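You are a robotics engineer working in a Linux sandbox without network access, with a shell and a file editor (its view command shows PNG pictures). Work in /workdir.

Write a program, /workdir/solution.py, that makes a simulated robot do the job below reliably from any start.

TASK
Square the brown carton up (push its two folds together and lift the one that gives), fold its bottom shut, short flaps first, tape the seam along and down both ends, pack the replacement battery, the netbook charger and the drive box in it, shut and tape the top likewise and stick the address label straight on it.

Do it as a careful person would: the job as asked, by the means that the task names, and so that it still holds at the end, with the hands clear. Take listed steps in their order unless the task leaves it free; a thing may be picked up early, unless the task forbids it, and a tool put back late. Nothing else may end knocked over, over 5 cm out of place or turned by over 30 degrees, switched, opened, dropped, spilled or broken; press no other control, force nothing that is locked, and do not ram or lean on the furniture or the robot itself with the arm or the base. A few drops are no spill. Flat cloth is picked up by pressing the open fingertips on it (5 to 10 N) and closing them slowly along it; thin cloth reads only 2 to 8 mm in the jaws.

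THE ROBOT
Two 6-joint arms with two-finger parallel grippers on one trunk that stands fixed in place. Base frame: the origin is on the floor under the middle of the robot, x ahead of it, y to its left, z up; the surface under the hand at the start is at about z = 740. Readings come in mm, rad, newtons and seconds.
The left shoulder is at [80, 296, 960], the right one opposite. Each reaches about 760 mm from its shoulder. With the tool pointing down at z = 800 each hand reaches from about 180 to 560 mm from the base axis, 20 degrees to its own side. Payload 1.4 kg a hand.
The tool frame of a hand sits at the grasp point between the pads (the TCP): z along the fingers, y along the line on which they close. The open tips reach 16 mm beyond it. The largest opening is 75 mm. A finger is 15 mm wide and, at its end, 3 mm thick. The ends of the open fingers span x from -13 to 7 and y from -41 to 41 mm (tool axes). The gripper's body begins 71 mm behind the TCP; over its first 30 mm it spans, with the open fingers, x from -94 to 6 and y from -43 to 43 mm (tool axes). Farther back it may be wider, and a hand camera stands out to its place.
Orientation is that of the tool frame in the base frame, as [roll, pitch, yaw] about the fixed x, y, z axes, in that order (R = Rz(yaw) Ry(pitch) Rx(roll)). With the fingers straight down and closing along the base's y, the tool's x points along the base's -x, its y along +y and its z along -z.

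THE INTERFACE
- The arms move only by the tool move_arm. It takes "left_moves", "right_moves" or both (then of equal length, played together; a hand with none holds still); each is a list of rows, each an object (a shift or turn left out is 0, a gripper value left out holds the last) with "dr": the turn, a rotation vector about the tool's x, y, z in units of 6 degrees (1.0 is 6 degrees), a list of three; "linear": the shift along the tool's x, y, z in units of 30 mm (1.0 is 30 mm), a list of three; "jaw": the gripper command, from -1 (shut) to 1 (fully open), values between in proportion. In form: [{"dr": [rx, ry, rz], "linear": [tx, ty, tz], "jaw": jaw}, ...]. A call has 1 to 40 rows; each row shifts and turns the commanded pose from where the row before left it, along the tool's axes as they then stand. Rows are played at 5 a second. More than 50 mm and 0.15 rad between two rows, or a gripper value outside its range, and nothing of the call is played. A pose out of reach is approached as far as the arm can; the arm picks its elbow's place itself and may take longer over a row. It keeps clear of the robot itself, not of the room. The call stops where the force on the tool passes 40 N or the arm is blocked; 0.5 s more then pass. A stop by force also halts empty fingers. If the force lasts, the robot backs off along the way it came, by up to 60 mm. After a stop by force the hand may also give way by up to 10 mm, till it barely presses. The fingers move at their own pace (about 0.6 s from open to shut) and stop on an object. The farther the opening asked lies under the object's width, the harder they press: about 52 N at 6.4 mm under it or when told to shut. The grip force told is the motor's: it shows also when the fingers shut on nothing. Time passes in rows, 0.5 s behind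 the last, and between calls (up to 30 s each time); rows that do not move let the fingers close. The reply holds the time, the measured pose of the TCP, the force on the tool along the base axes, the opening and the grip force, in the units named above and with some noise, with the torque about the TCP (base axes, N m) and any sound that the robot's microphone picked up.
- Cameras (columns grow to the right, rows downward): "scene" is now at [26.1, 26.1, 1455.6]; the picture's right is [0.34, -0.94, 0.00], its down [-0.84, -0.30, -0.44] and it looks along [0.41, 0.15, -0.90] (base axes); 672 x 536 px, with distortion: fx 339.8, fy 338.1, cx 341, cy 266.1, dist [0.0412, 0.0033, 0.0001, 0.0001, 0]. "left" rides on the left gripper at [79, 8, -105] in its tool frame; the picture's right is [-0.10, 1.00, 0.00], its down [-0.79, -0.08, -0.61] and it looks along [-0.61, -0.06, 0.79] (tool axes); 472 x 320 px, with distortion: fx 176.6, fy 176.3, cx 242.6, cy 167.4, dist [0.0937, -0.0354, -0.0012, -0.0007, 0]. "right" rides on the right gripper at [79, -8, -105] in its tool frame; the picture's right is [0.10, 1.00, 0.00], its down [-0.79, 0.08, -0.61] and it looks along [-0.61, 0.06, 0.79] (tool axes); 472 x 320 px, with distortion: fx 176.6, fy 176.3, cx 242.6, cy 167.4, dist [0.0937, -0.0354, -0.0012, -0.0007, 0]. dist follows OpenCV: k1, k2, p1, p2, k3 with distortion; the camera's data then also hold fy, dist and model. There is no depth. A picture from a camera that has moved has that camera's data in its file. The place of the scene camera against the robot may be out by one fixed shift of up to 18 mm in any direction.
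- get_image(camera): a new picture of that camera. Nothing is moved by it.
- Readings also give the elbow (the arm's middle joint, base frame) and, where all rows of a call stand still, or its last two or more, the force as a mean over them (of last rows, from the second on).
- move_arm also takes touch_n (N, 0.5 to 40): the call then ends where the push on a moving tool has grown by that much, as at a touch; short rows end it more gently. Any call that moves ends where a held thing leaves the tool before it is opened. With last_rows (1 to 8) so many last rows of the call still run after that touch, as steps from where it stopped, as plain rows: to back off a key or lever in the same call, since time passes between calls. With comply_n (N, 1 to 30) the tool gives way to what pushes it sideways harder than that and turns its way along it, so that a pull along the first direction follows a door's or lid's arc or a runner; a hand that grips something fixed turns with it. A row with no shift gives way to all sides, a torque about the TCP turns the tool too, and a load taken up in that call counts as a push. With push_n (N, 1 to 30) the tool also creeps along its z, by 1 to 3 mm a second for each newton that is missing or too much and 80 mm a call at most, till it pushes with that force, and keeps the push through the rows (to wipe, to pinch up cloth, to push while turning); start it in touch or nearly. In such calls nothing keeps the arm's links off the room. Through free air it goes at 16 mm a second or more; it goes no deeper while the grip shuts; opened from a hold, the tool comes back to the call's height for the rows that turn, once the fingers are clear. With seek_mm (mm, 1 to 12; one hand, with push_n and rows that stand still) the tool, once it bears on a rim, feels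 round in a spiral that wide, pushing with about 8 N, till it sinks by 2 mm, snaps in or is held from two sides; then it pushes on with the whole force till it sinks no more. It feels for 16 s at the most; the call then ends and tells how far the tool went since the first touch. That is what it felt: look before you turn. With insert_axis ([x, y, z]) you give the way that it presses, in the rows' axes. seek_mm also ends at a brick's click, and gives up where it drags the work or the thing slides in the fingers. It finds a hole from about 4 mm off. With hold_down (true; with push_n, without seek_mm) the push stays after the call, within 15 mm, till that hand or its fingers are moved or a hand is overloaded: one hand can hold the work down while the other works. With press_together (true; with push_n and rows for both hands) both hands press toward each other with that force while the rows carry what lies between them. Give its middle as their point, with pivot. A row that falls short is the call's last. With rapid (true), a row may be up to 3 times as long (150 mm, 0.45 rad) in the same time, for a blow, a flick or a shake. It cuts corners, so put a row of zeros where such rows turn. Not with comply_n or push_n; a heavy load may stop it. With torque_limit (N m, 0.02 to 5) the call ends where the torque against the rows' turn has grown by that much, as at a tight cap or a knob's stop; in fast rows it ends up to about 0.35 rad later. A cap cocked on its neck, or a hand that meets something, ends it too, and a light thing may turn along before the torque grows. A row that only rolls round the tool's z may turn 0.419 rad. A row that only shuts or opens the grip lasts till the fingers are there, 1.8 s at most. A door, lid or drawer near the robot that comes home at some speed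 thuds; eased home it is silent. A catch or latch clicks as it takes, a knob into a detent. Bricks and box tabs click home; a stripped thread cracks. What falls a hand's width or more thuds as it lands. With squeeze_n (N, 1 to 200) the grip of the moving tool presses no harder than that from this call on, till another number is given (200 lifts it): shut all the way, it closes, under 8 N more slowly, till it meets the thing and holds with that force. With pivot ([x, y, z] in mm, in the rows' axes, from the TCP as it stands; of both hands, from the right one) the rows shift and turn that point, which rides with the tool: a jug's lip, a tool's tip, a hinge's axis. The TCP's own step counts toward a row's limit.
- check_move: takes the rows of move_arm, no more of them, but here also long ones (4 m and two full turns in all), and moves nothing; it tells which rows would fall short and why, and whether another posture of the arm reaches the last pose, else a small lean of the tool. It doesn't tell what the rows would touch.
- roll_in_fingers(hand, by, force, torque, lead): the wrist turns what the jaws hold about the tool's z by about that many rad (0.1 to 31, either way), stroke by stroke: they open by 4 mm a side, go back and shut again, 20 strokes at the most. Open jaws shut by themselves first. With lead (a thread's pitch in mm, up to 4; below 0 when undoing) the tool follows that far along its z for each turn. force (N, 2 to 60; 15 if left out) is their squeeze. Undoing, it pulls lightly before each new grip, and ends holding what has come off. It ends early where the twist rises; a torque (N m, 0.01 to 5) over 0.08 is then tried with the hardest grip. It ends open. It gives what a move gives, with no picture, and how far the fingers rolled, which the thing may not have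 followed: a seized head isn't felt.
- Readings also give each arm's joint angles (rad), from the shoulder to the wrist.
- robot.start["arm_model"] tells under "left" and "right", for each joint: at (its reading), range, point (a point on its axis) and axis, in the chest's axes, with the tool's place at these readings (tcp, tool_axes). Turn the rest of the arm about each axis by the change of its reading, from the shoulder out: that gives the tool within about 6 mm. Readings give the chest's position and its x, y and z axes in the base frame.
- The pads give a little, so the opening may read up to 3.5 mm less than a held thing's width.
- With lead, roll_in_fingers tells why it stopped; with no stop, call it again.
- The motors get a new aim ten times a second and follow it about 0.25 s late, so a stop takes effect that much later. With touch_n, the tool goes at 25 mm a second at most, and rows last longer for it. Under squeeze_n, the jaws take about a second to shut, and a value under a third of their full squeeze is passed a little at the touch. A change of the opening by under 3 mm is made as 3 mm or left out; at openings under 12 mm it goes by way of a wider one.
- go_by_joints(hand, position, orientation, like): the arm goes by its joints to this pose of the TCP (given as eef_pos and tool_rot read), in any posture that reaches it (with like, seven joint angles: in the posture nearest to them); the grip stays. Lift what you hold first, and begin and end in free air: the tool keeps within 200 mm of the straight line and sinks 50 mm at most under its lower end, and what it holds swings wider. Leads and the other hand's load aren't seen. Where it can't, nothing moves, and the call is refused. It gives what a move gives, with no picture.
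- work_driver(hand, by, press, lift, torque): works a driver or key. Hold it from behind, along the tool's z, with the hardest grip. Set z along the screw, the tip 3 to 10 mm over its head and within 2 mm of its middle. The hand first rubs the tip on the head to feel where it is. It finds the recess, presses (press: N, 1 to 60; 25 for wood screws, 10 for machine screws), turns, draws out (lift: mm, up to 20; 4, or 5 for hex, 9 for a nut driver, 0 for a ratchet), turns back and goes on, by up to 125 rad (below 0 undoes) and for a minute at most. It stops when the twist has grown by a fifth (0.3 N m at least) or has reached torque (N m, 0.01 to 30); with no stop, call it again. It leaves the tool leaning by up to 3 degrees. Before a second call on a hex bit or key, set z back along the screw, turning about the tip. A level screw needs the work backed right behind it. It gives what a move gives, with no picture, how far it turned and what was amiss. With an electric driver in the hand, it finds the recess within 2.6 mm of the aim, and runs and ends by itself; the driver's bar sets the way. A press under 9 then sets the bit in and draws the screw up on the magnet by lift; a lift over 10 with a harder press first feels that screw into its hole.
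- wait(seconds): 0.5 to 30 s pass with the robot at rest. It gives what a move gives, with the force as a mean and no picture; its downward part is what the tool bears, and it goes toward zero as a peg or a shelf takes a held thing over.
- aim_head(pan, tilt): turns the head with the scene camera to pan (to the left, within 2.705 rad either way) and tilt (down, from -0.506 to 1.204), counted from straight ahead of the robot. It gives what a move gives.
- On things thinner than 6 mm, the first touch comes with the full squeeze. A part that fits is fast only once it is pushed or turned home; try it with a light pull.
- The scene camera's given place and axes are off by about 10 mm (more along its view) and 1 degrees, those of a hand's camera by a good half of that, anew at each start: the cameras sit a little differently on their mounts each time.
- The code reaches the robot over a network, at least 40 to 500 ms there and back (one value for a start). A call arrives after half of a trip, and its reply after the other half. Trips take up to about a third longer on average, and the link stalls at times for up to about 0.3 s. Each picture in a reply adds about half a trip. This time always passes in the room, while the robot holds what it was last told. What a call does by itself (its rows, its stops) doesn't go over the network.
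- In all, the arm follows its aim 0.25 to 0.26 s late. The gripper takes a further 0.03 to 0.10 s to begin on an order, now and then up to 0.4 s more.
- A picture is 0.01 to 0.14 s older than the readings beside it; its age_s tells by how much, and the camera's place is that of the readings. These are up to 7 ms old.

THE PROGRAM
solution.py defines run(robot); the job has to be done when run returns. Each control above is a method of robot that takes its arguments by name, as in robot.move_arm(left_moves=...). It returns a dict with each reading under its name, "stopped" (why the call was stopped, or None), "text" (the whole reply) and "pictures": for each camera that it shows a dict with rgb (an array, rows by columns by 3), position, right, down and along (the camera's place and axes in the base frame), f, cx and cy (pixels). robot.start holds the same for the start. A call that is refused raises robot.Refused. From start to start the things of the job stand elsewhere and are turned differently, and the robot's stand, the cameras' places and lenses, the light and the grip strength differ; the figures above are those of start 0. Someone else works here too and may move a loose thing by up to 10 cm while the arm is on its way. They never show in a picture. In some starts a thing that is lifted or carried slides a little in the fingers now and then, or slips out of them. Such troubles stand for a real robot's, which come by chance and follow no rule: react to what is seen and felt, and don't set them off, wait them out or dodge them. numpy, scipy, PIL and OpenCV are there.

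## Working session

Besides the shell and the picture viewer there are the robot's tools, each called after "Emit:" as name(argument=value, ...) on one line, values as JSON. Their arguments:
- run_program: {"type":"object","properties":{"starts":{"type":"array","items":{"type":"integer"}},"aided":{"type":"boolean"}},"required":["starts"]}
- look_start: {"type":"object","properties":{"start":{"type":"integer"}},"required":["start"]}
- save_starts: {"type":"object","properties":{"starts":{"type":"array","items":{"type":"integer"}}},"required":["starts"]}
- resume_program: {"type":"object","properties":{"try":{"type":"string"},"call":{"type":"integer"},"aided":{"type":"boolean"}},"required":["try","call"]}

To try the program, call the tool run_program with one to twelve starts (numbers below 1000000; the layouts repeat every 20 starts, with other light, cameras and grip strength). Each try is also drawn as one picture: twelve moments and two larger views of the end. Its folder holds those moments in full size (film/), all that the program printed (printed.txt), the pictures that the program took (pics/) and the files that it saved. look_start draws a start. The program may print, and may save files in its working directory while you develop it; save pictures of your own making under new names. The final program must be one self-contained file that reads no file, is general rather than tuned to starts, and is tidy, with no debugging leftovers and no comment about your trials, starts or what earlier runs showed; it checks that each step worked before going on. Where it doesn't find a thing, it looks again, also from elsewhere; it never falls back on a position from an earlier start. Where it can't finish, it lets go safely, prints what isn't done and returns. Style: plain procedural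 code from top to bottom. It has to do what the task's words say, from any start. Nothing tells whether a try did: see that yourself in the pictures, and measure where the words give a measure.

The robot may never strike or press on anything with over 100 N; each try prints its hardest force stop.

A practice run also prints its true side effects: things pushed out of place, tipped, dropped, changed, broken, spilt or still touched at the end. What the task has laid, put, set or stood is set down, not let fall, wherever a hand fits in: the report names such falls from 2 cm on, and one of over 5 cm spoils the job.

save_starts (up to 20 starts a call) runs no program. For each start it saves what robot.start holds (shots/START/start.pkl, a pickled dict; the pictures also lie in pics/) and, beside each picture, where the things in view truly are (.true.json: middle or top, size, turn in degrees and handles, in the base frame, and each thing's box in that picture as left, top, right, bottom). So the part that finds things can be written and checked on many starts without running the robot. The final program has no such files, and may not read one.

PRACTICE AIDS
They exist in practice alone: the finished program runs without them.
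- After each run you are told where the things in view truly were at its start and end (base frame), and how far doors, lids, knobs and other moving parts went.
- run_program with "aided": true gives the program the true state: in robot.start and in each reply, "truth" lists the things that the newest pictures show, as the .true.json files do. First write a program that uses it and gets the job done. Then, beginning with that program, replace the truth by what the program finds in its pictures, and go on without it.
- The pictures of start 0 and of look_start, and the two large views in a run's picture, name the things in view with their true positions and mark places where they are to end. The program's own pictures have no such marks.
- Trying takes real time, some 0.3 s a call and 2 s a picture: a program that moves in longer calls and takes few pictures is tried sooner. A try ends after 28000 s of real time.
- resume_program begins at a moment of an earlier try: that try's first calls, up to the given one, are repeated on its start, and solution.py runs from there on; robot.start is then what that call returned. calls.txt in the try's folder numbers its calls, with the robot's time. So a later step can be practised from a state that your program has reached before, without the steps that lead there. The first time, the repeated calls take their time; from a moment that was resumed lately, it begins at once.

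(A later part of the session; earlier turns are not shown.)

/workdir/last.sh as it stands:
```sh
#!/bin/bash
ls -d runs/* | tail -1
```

Emit:
resume_program(try="060_start33", call=570, aided=true)

```text
start 33: the program crashed; ended at 1713 s after 218 calls; force stops 0; side effects: none; picture: runs/062_start33/film.png
truly, at the start (base frame, mm): brown carton middle [249.0, 105.0, 742.0], turned -74.0 degrees; replacement battery middle [371.0, 323.0, 749.0], turned 168.0 degrees; brown carton inside top [211.0, 94.0, 813.0], turned -74.0 degrees; netbook charger middle [498.0, 48.0, 754.0], turned 109.0 degrees; drive box middle [516.0, 206.0, 751.0], turned 175.0 degrees; address label middle [506.0, -178.0, 815.0], turned -98.0 degrees; brown carton back wall middle [287.0, -30.0, 751.0], turned to 178.0 degrees (shut 90.0, open 0.0); brown carton back bottom flap middle [209.0, -52.0, 751.0], turned to 0.0 degrees (shut 90.0, open 0.0); brown carton back top flap middle [366.0, -8.0, 751.0], turned to 0.0 degrees (shut 90.0, open 0.0); brown carton left top flap middle [313.0, 165.0, 748.0], turned to 0.0 degrees (shut 90.0, open 0.0); brown carton front bottom flap middle [171.0, 83.0, 742.0], turned to 0.0 degrees (shut 90.0, open 0.0); brown carton left wall middle [238.0, 143.0, 748.0], turned to 2.0 degrees (shut 90.0, open 0.0); brown carton front top flap middle [328.0, 127.0, 742.0], turned to 0.0 degrees (shut 90.0, open 0.0); brown carton left bottom flap middle [164.0, 122.0, 748.0], turned to 0.0 degrees (shut 90.0, open 0.0); label feeder middle [531.0, -182.0, 777.0], turned -98.0 degrees; red tape gun middle [460.0, -357.0, 769.0], turned 2.0 degrees
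truly, at the end (base frame, mm): brown carton middle [431.0, 85.0, 787.0], turned -11.0 degrees; replacement battery middle [418.0, -33.0, 756.0], turned 169.0 degrees; netbook charger middle [380.0, 36.0, 761.0], turned -9.0 degrees; drive box middle [474.0, 24.0, 771.0], turned 173.0 degrees; address label middle [506.0, -178.0, 815.0], turned -98.0 degrees; brown carton front top flap middle [430.0, 79.0, 868.0], turned to 9.5 degrees (shut 90.0, open 0.0); brown carton back top flap middle [406.0, -50.0, 868.0], turned to 10.0 degrees (shut 90.0, open 0.0); brown carton left top flap middle [343.0, 29.0, 834.0], turned to 82.3 degrees (shut 90.0, open 0.0); brown carton right top flap middle [493.0, 0.0, 835.0], turned to 80.2 degrees (shut 90.0, open 0.0); brown carton back wall middle [405.0, -56.0, 787.0], turned to 90.4 degrees (shut 90.0, open 0.0); brown carton front bottom flap middle [424.0, 50.0, 742.0], turned to 90.0 degrees (shut 90.0, open 0.0); brown carton left wall middle [308.0, 35.0, 787.0], turned to 89.6 degrees (shut 90.0, open 0.0); brown carton right wall middle [528.0, -7.0, 787.0], turned to 89.6 degrees (shut 90.0, open 0.0); brown carton right bottom flap middle [493.0, 0.0, 745.0], turned to 89.7 degrees (shut 90.0, open 0.0); brown carton back bottom flap middle [411.0, -21.0, 742.0], turned to 90.0 degrees (shut 90.0, open 0.0); label feeder middle [531.0, -182.0, 777.0], turned -98.0 degrees
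truly, parts that move: brown carton back wall turns from 90 (shut) to 0 (open) degrees: 178 at the start, 90.4 to 178 on the way, 90.4 at the end; brown carton back bottom flap turns from 90 (shut) to 0 (open) degrees: 0 at the start, 0 to 90.3 on the way, 90 at the end; brown carton back top flap turns from 90 (shut) to 0 (open) degrees: 0 at the start, -1.1 to 25.9 on the way, 10 at the end; brown carton left top flap turns from 90 (shut) to 0 (open) degrees: 0 at the start, -1.5 to 136.3 on the way, 82.3 at the end; brown carton front bottom flap turns from 90 (shut) to 0 (open) degrees: 0 at the start, 0 to 90.3 on the way, 90 at the end; brown carton left wall turns from 90 (shut) to 0 (open) degrees: 2 at the start, 2 to 89.6 on the way, 89.6 at the end; brown carton front top flap turns from 90 (shut) to 0 (open) degrees: 0 at the start, -1.2 to 23.9 on the way, 9.5 at the end; brown carton left bottom flap turns from 90 (shut) to 0 (open) degrees: 0 at the start, 0 to 90 on the way, 89.9 at the end
    [ 2.8 -2.4 -1.9] [-8.  9. -7.] [-2.8  0.9 -2.1] [ 3. -4. -2.]
#722 off c [382.  33. 787.] front [432.0, 85.0] -45.0 n [ -0.  -0. 100.] bbf:90 fbf:90 lbf:89 ltf:82 lw:88 rbf:89 rtf:80
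   fit carton scene 0.73 [385.1  37.2 135.4  94.   87.8  89.3   0.7  -2.1  -1.1]
#727 short c [382.  33. 787.] front [432.0, 85.0] -45.0 n [ -0.  -0. 100.] bbf:90 fbf:90 lbf:89 ltf:82 lw:88 rbf:89 rtf:80
== checkpoint n call 727
drag [385.1  37.2 135.4] [425.  20. 170.] left -1.0 1.0 10.0 0.0 82 7
   fit carton scene 0.69 [385.2  36.9 135.8  94.   87.5  89.3  -0.3  -2.7   0.2]
#742 dragged c [418.  13. 789.] front [430.0, 84.0] -11.0 n [ -0.  -2. 100.] bbf:90 fbf:90 lbf:89 ltf:82 lw:88 rbf:89 rtf:80
    l p [436.4  90.7 883.9] err [-0.9  0.9 -0.1] [ 0.3  0.3 -0.2] felt [0. 0. 0.] w 2.7
   fit carton scene 0.64 0.64 [420.6  20.4 169.9  94.   86.7  86.4   2.7  -3.5  -0.4]
tools 29 [ 0.  7. -7.] [ 9. -4. -4.] [-0. -7. -7.] [10. -0.  0.]
   fit carton scene 0.67 [420.5  20.3 170.1  94.   86.2  85.5   2.1  -3.6   0.2]
#765 lg15 c [418.  14. 787.] front [430.0, 85.0] -11.0 n [ -0.  -0. 100.] bbf:90 btf:3 fbf:90 ftf:14 lbf:89 ltf:82 lw:88 rbf:89 rtf:80
     [-1.2 -7.4 -2.2] [-0.  0.  1.] [1.1 6.9 0. ] [ 0.  1. -1.]
#769 lg34 c [418.  14. 787.] front [431.0, 85.0] -11.0 n [ -0.  -0. 100.] bbf:90 btf:4 fbf:90 ftf:23 lbf:89 ltf:84 lw:89 rbf:89 rtf:80
     [-1.5 -9.6 -7. ] [3. 7. 1.] [1.2 7.1 0. ] [-0.  0. -1.]
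#771 off c [418.  14. 787.] front [430.0, 85.0] -11.0 n [ -0.  -0. 100.] bbf:90 fbf:90 ftf:9 lbf:89 ltf:82 lw:89 rbf:89 rtf:80
#780 lg15 c [418.  14. 787.] front [431.0, 85.0] -11.0 n [ -0.  -0. 100.] bbf:90 btf:13 fbf:90 ftf:12 lbf:89 ltf:82 lw:89 rbf:89 rtf:80
     [ 1.6  8.8 -2.6] [ 1. -3. -2.] [-1.2 -7.9 -3. ] [ 0.  1. -2.]
#784 lg34 c [418.  14. 787.] front [431.0, 85.0] -11.0 n [ -0.  -0. 100.] bbf:90 btf:21 fbf:90 ftf:14 lbf:89 ltf:82 lw:89 rbf:89 rtf:82
     [ 2.5 15.2 -7.9] [ -1. -16. -10.] [ -1.8 -10.5  -4.1] [ 0.  1. -2.]
#787 off c [418.  14. 787.] front [431.0, 85.0] -11.0 n [ -0.  -0. 100.] bbf:90 btf:10 fbf:90 ftf:9 lbf:89 ltf:82 lw:89 rbf:89 rtf:80
Traceback (most recent call last):
  File "solution.py", line 2109, in run
    assert fold_long_flaps(); locate('carton'); cshow('long',True); checkpoint('o')
           ~~~~~~~~~~~~~~~^^
AssertionError
```

```bash
cd /workdir; cat > show.sh <<'E'
#!/bin/bash
# the part of the last run's prints that the reply did not show, compacted
head -c -2900 $(./last.sh)/printed.txt | sed 's/np.float64//g; s/\.\]/]/g; s/\. / /g; s/  */ /g; s/\[ /[/g' | grep -v "${2:-^ fit}" | cut -c1-${1:-150}
E
./show.sh 130 | sed 's/ n \[.*\]//; s/[blrf]bf:[0-9]* *//g'
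```

```text
drag [392.3 47.6 180 ] [380 40 135] left -1.0 1.0 10.0 0.0 82 7
#588 dragged c [383 32 789] front [432.0, 85.0] -45.0 lw:88 
 l p [432.2 91.5 883.5] err [0.6 -0.1 -0.5] [0.1 -0.1 0.2] felt [-0 0 0.2] w 2.7
pack battery [0 37] left [(12.0), (-78.0), (12.0), (-460.0)]
take battery left 46.0
 in hand battery ('left',) [0.9] [0.5 0.1 1 0 -0.5 0.2]
#614 in c [384 33 787] front [433.0, 85.0] -45.0 lw:88 
 l p [369 25.7 836.7] err [-2.9 0.9 7.5] [0.4 0 0.3] felt [0 0 0] w 46.0
 [619] the left forearm leant on something, up to 5 N: 
 [620] the left forearm leant on something, up to 5 N: 
#621 laid c [384 33 787] front [433.0, 85.0] -45.0 lw:88 rtf:-2
 l p [374.2 13.3 778.1] err [10.1 -3.6 3.9] [-0.8 -2.6 0.2] felt [-1.8 -0.1 -1.1] w 56.9
 [622] the left forearm leant on something, up to 5 N: 
#625 out c [384 33 787] front [433.0, 85.0] -45.0 lw:88 
 true in carton [-11.9 34.7 16 ] 135.0 0
pack charger [53 -18] left [(13.0), (19.0), (13.0), (-435.0)]
take charger left 39.9
 in hand charger ('left',) [0.9] [-3.4 0.2 -0.9 -0.1 -1.6 0.1]
#645 in c [384 33 787] front [433.0, 85.0] -45.0 lw:88 
 l p [382.3 56.7 841.5] err [3.6 2 11.4] [-0.2 -1.3 -0.2] felt [0.1 -0.1 -0.1] w 39.7
 [648] the left forearm leant on something, up to 4 N: 
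 [649] the left forearm leant on something, up to 6 N: 
 [650] the left forearm leant on something, up to 6 N: 
#651 laid c [384 33 787] front [433.0, 85.0] -45.0 lw:88 
 l p [385.3 55.8 783.5] err [6.6 -6.6 8.4] [-1.7 -1.9 0.6] felt [-0.6 1.6 -2.9] w 50.6
 [652] the left forearm leant on something, up to 5 N: 
#655 out c [384 33 787] front [433.0, 85.0] -45.0 lw:88 
 true in carton [41.1 -12.8 21 ] -45.0 0
pack drive box [-50 -23] left [(11.0), (14.0), (11.0), (-386.0)]
take drive box left 54.8
 in hand drive box ('left',) [0.8] [2 0.2 -1.5 0 0.7 0.4]
#679 in c [384 33 787] front [433.0, 85.0] -45.0 lw:88 
 l p [416.4 17.5 831.3] err [-3.8 0 0 ] [-0.5 0.6 0.4] felt [-0 -0 0] w 54.8
#685 laid c [384 32 787] front [433.0, 84.0] -45.0 lw:88 
 l p [429.3 19.7 776.3] err [0.7 0.8 0.1] [-0.2 0.1 0.2] felt [-0 0.1 0.2] w 67.6
#689 out c [382 33 787] front [432.0, 85.0] -45.0 lw:88 
 true in carton [-55.1 -15.5 31 ] 140.0 15
#693 packed c [382 33 787] front [432.0, 85.0] -45.0 lw:88 
== checkpoint m call 693
tools 17 [-5 0 -9] [9 -0 -5] [4 -3 -9] [-7 4 -
```

```bash
cd /workdir; grep -h -A1 -E "sh148|off c" runs/05[345]_start33/printed.txt | sed 's/ c \[.*n \[[^]]*\]//' | cut -c1-140 | head -30; grep -hE "lg55|lg34|off c" runs/057_start33/printed.txt | sed 's/ c \[.*n \[[^]]*\]//'; grep -n -i "flap" runs/062_start33/calls.txt | head -3; sed -n '705,722p' runs/062_start33/calls.txt | tr '\n' ';'
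```

```text
#262 sh148 lbf:147 lw:88 rbf:149
     [ 0.1  4.2 -2.7] [-0. -6.  5.] [ 0.6 -2.3 -3.6] [-1.  1.  3.]
#264 sh148 lbf:147 lw:88 rbf:149
     [ 0.4  4.8 -3.9] [-1. -6.  4.] [ 0.9 -2.4 -4.7] [-1.  1.  3.]
#268 off lbf:89 lw:88 rbf:90
   fit carton scene 0.61 0.63 0.61 0.61 [364.7 -23.2 -80.7 161.   87.9  87.6   1.1  -5.    1.5]
--
#364 off bbf:53 btf:2 fbf:24 lbf:89 lw:87 rbf:90
False
--
#253 sh148 bbf:-8 lbf:149 lw:88 rbf:148
     [ 0.3  3.2 -2.1] [-0. -1.  1.] [ 0.5 -3.3 -3.7] [-1.  5.  5.]
#255 sh148 bbf:-8 lbf:149 lw:88 rbf:148
     [ 0.5  3.5 -2.9] [-0. -1.  1.] [ 0.5 -3.6 -4.4] [-1.  4.  4.]
#259 off bbf:-8 lbf:90 lw:88 rbf:89
   fit carton scene 0.66 [428.3  56.9 -89.5 161.   86.2  88.4   2.1 -12.2   1.4]
--
#335 off bbf:52 lbf:89 lw:87 rbf:89
False
--
#245 sh148 bbf:-8 lbf:148 lw:90 rbf:149
     [ 0.5  2.9 -5.1] [ 2. -2.  5.] [ 1.1 -2.5 -4.6] [0. 4. 5.]
#247 sh148 bbf:-8 lbf:148 lw:90 rbf:149
     [ 0.8  3.2 -6.8] [ 2. -2.  4.] [ 1.1 -3.  -5.2] [1. 4. 4.]
#251 off bbf:-8 lbf:89 lw:90 rbf:89
   fit carton scene 0.69 [375.3  74.  -87.1 161.   83.9  87.5   2.2 -13.3   0.4]
--
#297 off bbf:17 lbf:89 lw:87 rbf:89
#305 lg15 bbf:27 fbf:11 lbf:89 lw:87 rbf:89
--
#296 lg34 bbf:-5 fbf:37 lbf:89 lw:87 rbf:89
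#298 off bbf:-6 fbf:17 lbf:89 lw:87 rbf:89
#312 lg34 bbf:39 fbf:21 lbf:89 lw:88 rbf:89
#315 lg55 bbf:62 fbf:21 lbf:89 lw:88 rbf:89
#323 off bbf:53 fbf:17 lbf:89 lw:89 rbf:89
#333 lg34 bbf:53 fbf:36 lbf:89 lw:88 rbf:89
#336 lg55 bbf:53 fbf:59 lbf:89 lw:88 rbf:89
#344 off bbf:53 fbf:53 lbf:89 lw:89 rbf:89
705 1540.7 s move_arm;706 1542.4 s move_arm;707 1544.0 s move_arm;708 1545.7 s move_arm;709 1545.9 s get_image;710 1547.9 s move_arm;711 1549.5 s move_arm;712 1551.1 s move_arm;713 1552.7 s move_arm;714 1554.4 s move_arm;715 1556.0 s move_arm;716 1557.6 s move_arm;717 1559.3 s move_arm;718 1560.9 s move_arm;719 1581.7 s wait;720 1584.3 s move_arm;721 1586.3 s move_arm;722 1586.6 s get_image;
```

```bash
cd /workdir; wc -l src/*.py; cat parts.txt; cat mk.sh
```

```text
    10 src/cam0.py
    52 src/debug.py
    89 src/edge0.py
   233 src/fold.py
   275 src/handle.py
   114 src/kin.py
   209 src/motion.py
    81 src/motion0.py
   106 src/pack.py
   142 src/room.py
   235 src/square.py
   144 src/survey.py
   166 src/tape.py
   110 src/things.py
    96 src/tip.py
   222 src/vision.py
  2284 total
kin motion things room vision survey handle square fold tape tip pack
#!/bin/bash
(for f in $(cat parts.txt); do cat src/$f.py; done; cat src/debug.py "$@") > solution.py
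```

```bash
cd /workdir; cat src/pack.py src/fold.py; cat exp/f8.py
```

```text
# ---------------------------------------------------------------- packing
# All three items lie on the carton's floor, where the short flaps can be folded down over them.

SLOTS = {"battery": vec(0, 37), "charger": vec(53, -18), "drive box": vec(-50, -23)}
FLOOR = 7.5


def within(frame, pose):
    return frame[0] + apply(frame[1], pose[0]), frame[1] @ pose[1]


def picked(poses, k):
    return poses[0][k], poses[1][k]


def laying(name, slot):
    """Ways to lay an item in a slot of the carton, leaning away from the wall: the grips, the item's poses and the hand's clearance."""
    half = MODELS[name][0][2]
    grips = item_grips(name, range(-30, 31, 6), (0,) if name == "battery" else range(-26, 27, 13))
    k, about_turn, lean = grid_of(range(len(grips[0])), (0, 180), range(5, 26, 5)).astype(int).T
    grips = picked(grips, k)
    laid = np.r_[slot, FLOOR] + Z * half[1] * np.sin(np.radians(lean))[:, None], turn(X, lean * np.sign(slot[1])) @ turn(Z, about_turn)
    balls = balls_at(within(laid, grips), hand_balls(2 * half[1] + 12)[SHANK])
    gap = ((vec(110, 70) - np.abs(balls[..., :2])).min(-1) - balls[..., 3] + np.interp(balls[..., 2], [94, 164], [0, 5])).min(1)
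    gap = np.minimum(gap, 12) - np.abs(grips[0][:, 0] + 8 * grips[1][:, 0, 2]) / 12 - lean / 12
    keep = gap > gap.max() - 6
    return picked(grips, keep), picked(laid, keep), gap[keep]


def entering(arm, state, name, laid, grip):
    """The hand high over the carton, where it leans to its shoulder to reach, then inside it over the slot, then at the slot."""
    outward = unit((state[..., :3] - vec(80, 296 if arm.side == "left" else -296, 0)) * vec(1, 1, 0))
    origin, axes = placed(state, (laid[0] * vec(0.5, 0.5, 0), laid[1]))
    axes = turn(np.cross(outward, Z), 18.0) @ axes
    over = origin + Z * (182 + np.abs(axes[..., 2, :]) @ (MODELS[name][0][2] * vec(1, 1, 0)))[..., None], axes
    inside = laid[0] * vec(0.9, 0.7, 1) + Z * 55, laid[1]
    return [within(pose, grip) for pose in (over, placed(state, inside), placed(state, laid))]


def packing_score(arm, states, name, way):
    grips, laid, gap = way
    ease = np.min([ease_of(arm, pose, (), NOBODY, 60, ITEMS + ("carton",)) for pose in entering(arm, states[:, None], name, laid, grips)], axis=0)
    return np.minimum(ease, 8) + gap


def packing_plan(states):
    """For each state of the carton, how well the left hand can pack it, and how the slots are then mirrored."""
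    mirrors = grid_of((1, -1), (1, -1))
    scores = np.array([np.min([packing_score(bot.arms["left"], states, name, laying(name, slot * mirror)).max(1) for name, slot in SLOTS.items()], axis=0)
                       for mirror in mirrors])
    return scores.max(0), mirrors[scores.argmax(0)]


def packing_place():
    """Where the upright carton can be packed and its short flaps folded."""
    states = grid_of(range(340, 441, 20), range(0, 161, 20), range(105, 151, 15))
    footprint = balls_of([part(Z * 40, (113, 73, 40), CARD)])
    clear, in_way = room_for(states, footprint)
    ease = np.min([packing_plan(states + shift)[0] for shift in (vec(0, 0, 0), vec(15, -15, 0))] + [
        clear - 15, on_table(placed_balls(states, footprint)).min(1)], axis=0)
    score = np.minimum(ease, 11) - 2 * in_way - apart(states, bot.work) / 40
    return states[max(np.argsort(-score)[:12], key=lambda k: score[k] + min(short_flap_tools(np.r_[states[k], 94])[0], 20) / 2)]


def pack_item(name, slot):
    """Put an item in its slot. Tells whether it is there."""
    carton, way = things["carton"], laying(name, slot)
    scores = {side: packing_score(arm, carton.state[None, :3], name, way)[0] for side, arm in bot.arms.items()}
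    reachable = {side: scores[side] + np.minimum(grip_ease(arm, name, things[name].state[None], way[0])[0] - 6, 0) * 2 for side, arm in bot.arms.items()}
    arm = bot.arms[max(SIDES, key=lambda side: reachable[side].max())]
    print('pack',name,slot,arm.side,[v.max().round() for v in (*scores.values(),*reachable.values())])
    if reachable[arm.side].max() < 3:
        arm = bot.arms[max(SIDES, key=lambda side: scores[side].max())]
        move_item(name, [swept(carton.state, carton.state, (130, 110, 30))], (arm, picked(way[0], np.argsort(-scores[arm.side])[:8])))
        return False
    grip, laid = (picked(poses, reachable[arm.side].argmax()) for poses in way[:2])
    park(other(arm))
    if not take_item(arm, name, grip):
        return False
    go(arm, *raised(arm.goal, 45), step=10)
    still_there("carton")
    reach(arm, entering(arm, carton.state[:3], name, laid, grip)[0])
    grip = grip_seen(arm, name, grip, (arm.side,))
    above, inside, end = entering(arm, carton.state[:3], name, laid, grip)
    go(arm, *above, step=8)
    go(arm, *inside, step=9)
    cshow('in',DBG.aid); brief(arm)
    go(arm, *raised(end, 26), step=6)
    set_down(arm, end, 2 * MODELS[name][0][2][1] + 12)
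    cshow('laid',DBG.aid); brief(arm); 
    go(arm, *backed(end, 22), step=5, learn=False)
    go(arm, *inside, step=8)
    go(arm, *above, step=12)
    snap(arm.side,'laid_'+name[:3]); cshow('out'); t=DBG.T[NAMES[name]]; o,F=frame_of(carton.state); print('   true in carton',(t['centre']-o)@F,t['yaw'],t.get('tilt'))
    return True


def pack():
    carton = things["carton"]
    if packing_plan(carton.state[None, :3])[0][0] < 9:
        drag(packing_place())
    mirror = packing_plan(carton.state[None, :3])[1][0]
    for name, slot in SLOTS.items():
        if name in things and not any(pack_item(name, slot * mirror) for _ in range(5)):
            raise Trouble("the %s could not be packed" % name)

# ---------------------------------------------------------------- folding the flaps
# In the frame of the standing carton, x runs along the seam. Flaps 0 and 1 are the short ones, 2 and 3 the long ones.

SHANK = np.r_[2:6, 8:20]


def on_flap(rim, flap, angle):
    """Where the fingertips bear on a flap that is folded in by an angle."""
    hinge, inward, _ = hinges(rim)[flap]
    along, onward = flap_axes(inward, angle)
    return hinge + along * np.interp(angle, [0, 90, 135], [58, 50, 54] if flap < 2 else [56, 50, 50]) - onward * 4


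def behind(rim, flap, angle, off=4):
    """Where the fingertips back the carton: low on a flap that still stands, else on the wall under it."""
    hinge, inward, _ = hinges(rim)[flap]
    return hinge - inward * off + (flap_axes(inward, angle)[0] * 16 if angle < 35 else -Z * 10)


def ranked_tools(arm, state, stages, best_way, R=tools((0, 15, 30, 45, 60, 72))):
    """Orientations for the fingers in the carton's frame, best first, their scores and the arm's balls.

    Each stage is the carton's parts and the place of the fingertips, which alone may touch it."""
    cost = 13 * size(R[:, :, 2] - unit(best_way))
    ease = np.full(len(R), 30.0)
    for parts, point in stages:
        R, cost, ease = (a[ease > 0] for a in (R, cost, ease))
        pose = placed(state, tip_pose(point, R))
        gap = thing_gap(body(arm, joints_for(arm, *pose)[0], 0), SimpleNamespace(model=parts, state=state))
        ease = np.min([ease, ease_of(arm, pose, ("table",), NOBODY, 0, ITEMS + ("carton",)), 10 + 3 * gap[:, SHANK].min(1), gap[:, 20:].min(1)], axis=0)
    best = np.argsort(cost - ease)[:min(25, (ease > 0).sum())]
    poses = placed(state, tip_pose(np.array([point for _, point in stages]), R[best, None]))
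    return R[best], (ease - cost)[best], body(arm, joints_for(arm, *poses)[0], 0)


def best_pair(left, right):
    """The score and the orientations of the best pair out of two rankings, with the arms clear of each other."""
    if not len(left[0]) or not len(right[0]):
        return -99, None
    gap = ball_gap(left[2][:, None], right[2])
    gap[..., :12] += 12
    score = (left[1][:, None] + right[1] + np.minimum(left[1][:, None], right[1])) / 3 + np.minimum(gap.min((2, 3)) - 45, 0)
    i, k = np.unravel_index(score.argmax(), score.shape)
    return score[i, k], (left[0][i], right[0][k])


def flaps_by_hand(state, flaps):
    """Two opposite flaps, the left hand's first."""
    return sorted(flaps, key=lambda flap: -(frame_of(state)[1] @ hinges(0)[flap][0])[1])


def square_on(flap):
    """Orientations in which both open fingers meet a short flap alike."""
    inward = hinges(0)[flap][1]
    return np.array([tool_axes(inward * lean - Z, inward * camera_side) for lean in (0.6, 0.85) for camera_side in (1, -1)])


def folding_ease(states):
    """How well the hands reach the short flaps of the upturned carton square on, for each of its states."""
    states = np.c_[states[:, :2], states[:, 2] % 180]
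    return np.min([np.max([least_ease(arm, states, [tip_pose(on_flap(161, flap, angle), R) for angle in (-20, 45, 148)], 40)
                           for R in square_on(flap)], axis=0) for arm, flap in zip(bot.arms.values(), (1, 0))], axis=0)


def short_flap_tools(state):
    """Until its bottom is taped the carton shears away from any push that is not square on."""
    rankings = []
    for arm, flap in zip(bot.arms.values(), flaps_by_hand(state, (0, 1))):
        stages = [(standing([state[3], max(a, 0), max(a, 0), 0, 0, 0]), on_flap(state[3], flap, a)) for a in (90, -20, 0, 45, 135)]
        rankings.append(ranked_tools(arm, state, stages, hinges(0)[flap][1] * 0.6 - Z, *[square_on(flap)] * int(state[3] > 120)))
    return best_pair(*rankings)


def long_flap_tools(state):
    rankings = []
    for arm, flap in zip(bot.arms.values(), flaps_by_hand(state, (2, 3))):
        fold = [(standing([state[3], 90, 90, max(a, 0) * (flap == 2), max(a, 0) * (flap == 3), 0]), on_flap(state[3], flap, a)) for a in (-20, 0, 90)]
        anvil = [(standing([state[3], 90, 90, 0, 0, 0]), behind(state[3], flap, angle)) for angle in (50, 50, 0)]
        rankings.append(ranked_tools(arm, state, fold + anvil if arm.side == "left" else anvil + fold, hinges(0)[flap][1] - Z * 0.8))
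    return best_pair(*rankings)


def folding_place(rim):
    """A place on the way from the work place to the robot's middle where the short flaps can be folded."""
    states = states_between(bot.work, vec(370, np.clip(bot.work[1], -60, 60), 90), 16)
    clear = room_for(states, balls_of([part(Z * 40, (113, 73, 40), CARD)]))[0]
    return states[np.argmax([min(short_flap_tools(np.r_[state, rim])[0], gap, 16) - k / 3 for k, (state, gap) in enumerate(zip(states, clear))])]


def drag(goal):
    """Pinch an upright long flap and slide the standing carton to a goal."""
    carton = things["carton"]
    side, camera_side, lean, shift = grid_of((1, -1), (1, -1), range(-40, 41, 10), (-60, 0, 60)).T
    for _ in range(6):
        inset = 48 * np.sin(np.radians(carton.state[np.where(side > 0, 7, 6)]))
        grips = np.c_[shift, side * (71.5 - inset), 0 * side + carton.state[3] + 48], turn(Y, lean) @ tool_axes(-Z, X * camera_side[:, None])
        goal = facing(carton.state, goal)
        if apart(carton.state, goal) < 12:
            return
        states, options = states_between(carton.state, goal, 16), []
        for arm in bot.arms.values():
            ease = ease_of(arm, placed(states[:, None], raised(grips, 42)), (), NOBODY, 36, ITEMS + ("carton",))
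            ease[0] = np.min([ease_of(arm, placed(carton.state, raised(grips, z)), ("carton",), NOBODY, 36) for z in (0, 55)], axis=0)
            ease = np.minimum.accumulate(ease)
            score = (ease > 3).sum(0) * 10 + ease[-1].clip(0, 12) - np.abs(lean) / 20 - np.abs(shift) / 30
            options.append((score.max(), arm, score.argmax(), states[(ease[:, score.argmax()] > 3).sum() - 1]))
        score, arm, k, end = max(options, key=lambda option: option[0])
        print('drag',carton.state[:3],end,arm.side,side[k],camera_side[k],lean[k],shift[k],round(score),len(states))
        if score < 15:
            break
        grip = grips[0][k], grips[1][k]
        clear(swept(carton.state, end, (113, 73, 30)))
        park(other(arm))
        arm.jaw = 36
        reach(arm, placed(carton.state, raised(grip, 55)))
        if not still_there("carton"):
            continue
        go(arm, *placed(carton.state, grip), step=8)
        settle(arm)
        set_jaw(arm, 0, squeeze_n=30)
        if 0.5 < arm.width < 8:
            follow((arm, [placed(state, raised(grip, 2)) for state in states_between(carton.state, end)]))
            settle(arm)
            carton.state[:3] = end
        cshow('dragged',DBG.aid); brief(arm)
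        set_jaw(arm, 36)
        go(arm, *raised(arm.goal, 55), step=10)
        locate("carton")
    raise Trouble("the carton could not be slid to its place")


def tip_path(state, R, points):
    return [placed(state, tip_pose(point, R)) for point in points]


def flap_move(arm, state, flap, R, last, angle):
    """The move that takes a flap on from one angle to the next, with the push that it is felt to need."""
    inward = frame_of(state)[1] @ hinges(0)[flap][1]
    before, after = np.interp([last, angle], *(([0, 45], [0, 5.6]) if flap < 2 else ([0, 18, 30], [0, 8.5, 7.5])))
    push = turn(np.cross(Z, inward), angle - last) @ (0.75 * felt(arm) + 0.25 * before * flap_axes(inward, last)[1])
    along, onward = flap_axes(inward, angle)
    push = push + (after - before) * onward - along * (push @ along) / 2
    return arm, tip_path(state, R, [on_flap(state[3], flap, a) for a in np.linspace(last, angle, 4)[1:]]), push * min(1, 14 / size(push))


def lag(arm):
    return size(pose_of(arm)[0] - arm.goal[0])


def come_to_flaps(choose, flaps, jaw):
    """Bring the fingers before two opposite flaps. Tells the arm, its flap and its orientation for each."""
    carton = things["carton"]
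    for _ in range(4):
        score, pair = choose(carton.state)
        if score < 4 or flaps != (0, 1):
            drag(folding_place(carton.state[3]) if flaps == (0, 1) else bot.work)
            score, pair = choose(carton.state)
        print('tools',round(score),*[x for R in pair for x in ((R[:,2]*10).round(),(R[:,0]*10).round())])
        hands = list(zip(bot.arms.values(), flaps_by_hand(carton.state, flaps), pair))
        for arm, flap, R in hands:
            arm.jaw = jaw
            travel(arm, placed(carton.state, tip_pose(on_flap(carton.state[3], flap, -28), R)))
        settle(*bot.arms.values())
        if still_there("carton"):
            return hands
    raise Trouble("the carton does not stay in its place")


def leave_flaps(hands):
    follow(*[(arm, line(arm.goal, raised(backed(arm.goal, 55), 25))) for arm, _, _ in hands], learn=False)


def fold_short_flaps():
    """Fold both short flaps far in at once and keep them there a while, so that they spring back to level."""
    hands = come_to_flaps(short_flap_tools, (0, 1), 40 * (things["carton"].state[3] > 120))
    state = things["carton"].state

    def sweep(angles):
        follow(*[(arm, tip_path(state, R, [on_flap(state[3], flap, a) for a in angles]), np.zeros(3)) for arm, flap, R in hands],
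               learn=False, rest=0)

    sweep(np.linspace(-22, 0, 5))
    angles = list(range(0, 141, 10)) + ([148, 148] if state[3] > 120 else [140])
    for last, angle in zip(angles, angles[1:]):
        stopped = follow(*[flap_move(arm, state, flap, R, last, angle) for arm, flap, R in hands], learn=False)
        off = np.inf if stopped else max(lag(arm) for arm, _, _ in hands)
        if off > 25:
            break
        if angle in (20,60,148): cshow('sh%d'%angle,DBG.aid); print('    ',*[x for a,_,_ in hands for x in (felt(a),(pose_of(a)[0]-a.goal[0]).round())])
    else:
        call("wait", seconds=20)
        state[4:6] = 90
    sweep(np.linspace(angle - 8, max(angle - 90, -20), 9))
    leave_flaps(hands)
    cshow('off',DBG.aid)
    return off < 14


def crease(hand, backer, far):
    """Fold a long flap to an angle, with the other hand behind the carton. Tells whether it went there."""
    (arm, flap, R), (anvil, opposite, anvil_R), state = hand, backer, things["carton"].state
    angles = [a for a in (0, 5, 10, 15, 21, 27, 34, 44, 55, 65, 75, 85, 92, 92) if min(state[4 + flap], 40) - 6 < a <= far]
    before, at = tip_path(state, R, [on_flap(state[3], flap, angles[0] + a) for a in (-25, 0)])
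    slope = np.tan(np.radians(state[4 + opposite] + 8)) if state[4 + opposite] < 35 else 0.1
    near, backing = tip_path(state, anvil_R, [behind(state[3], opposite, state[4 + opposite], off) for off in (20, 4)])
    inward = frame_of(state)[1] @ hinges(0)[flap][1]
    follow((arm, line(arm.goal, before, 10)), (anvil, line(anvil.goal, near, 10)))
    settle(arm, anvil)
    follow((arm, line(before, at, 6)), (anvil, line(near, backing, 6)))
    for last, angle in zip(angles, angles[1:]):
        move = flap_move(arm, state, flap, R, last, angle)
        went = not follow(move, (anvil, [backing], -(inward + Z * slope) * max(move[2] @ inward, 0)), learn=False) and lag(arm) < 24
        if angle in(15,34,55): cshow('lg%d'%angle,DBG.aid); print('    ',*[x for a in (arm,anvil) for x in (felt(a),(pose_of(a)[0]-a.goal[0]).round())])
        if not went:
            break
    if went and far > 90:
        call("wait", seconds=20)
    state[4 + flap] = went * np.interp(far, [34, 92], [16, 53])
    path = tip_path(state, R, [on_flap(state[3], flap, a) for a in np.linspace(angle, state[4 + flap] - 20, 7)[1:]])
    follow((arm, path, np.zeros(3)), (anvil, [backing] * 4 + line(backing, near, 8), np.zeros(3)), learn=False)
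    cshow('off',DBG.aid)
    return went


def fold_long_flaps():
    """Crease the long flaps so that they stay half shut. A push on a stiff flap tips the carton unless it is backed
    as high up, so the first flap is only broken until the second is done."""
    first, second = sorted(come_to_flaps(long_flap_tools, (2, 3), 0), key=lambda hand: hand[1])
    went = all(things["carton"].state[4 + hand[1]] > far * 0.45 or crease(hand, backer, far)
               for hand, backer, far in ((first, second, 34), (second, first, 92), (first, second, 92)))
    leave_flaps((first, second))
    return went
def run(robot):
    L,R,_=restore(robot,'060_start33/ck_l'); DBG.aid=True
    drag(packing_place()); pack(); locate('carton'); cshow('packed',True); checkpoint('m')
    assert fold_short_flaps(); locate('carton'); cshow('short',True); checkpoint('n')
    assert fold_long_flaps(); locate('carton'); cshow('long',True); checkpoint('o')
```

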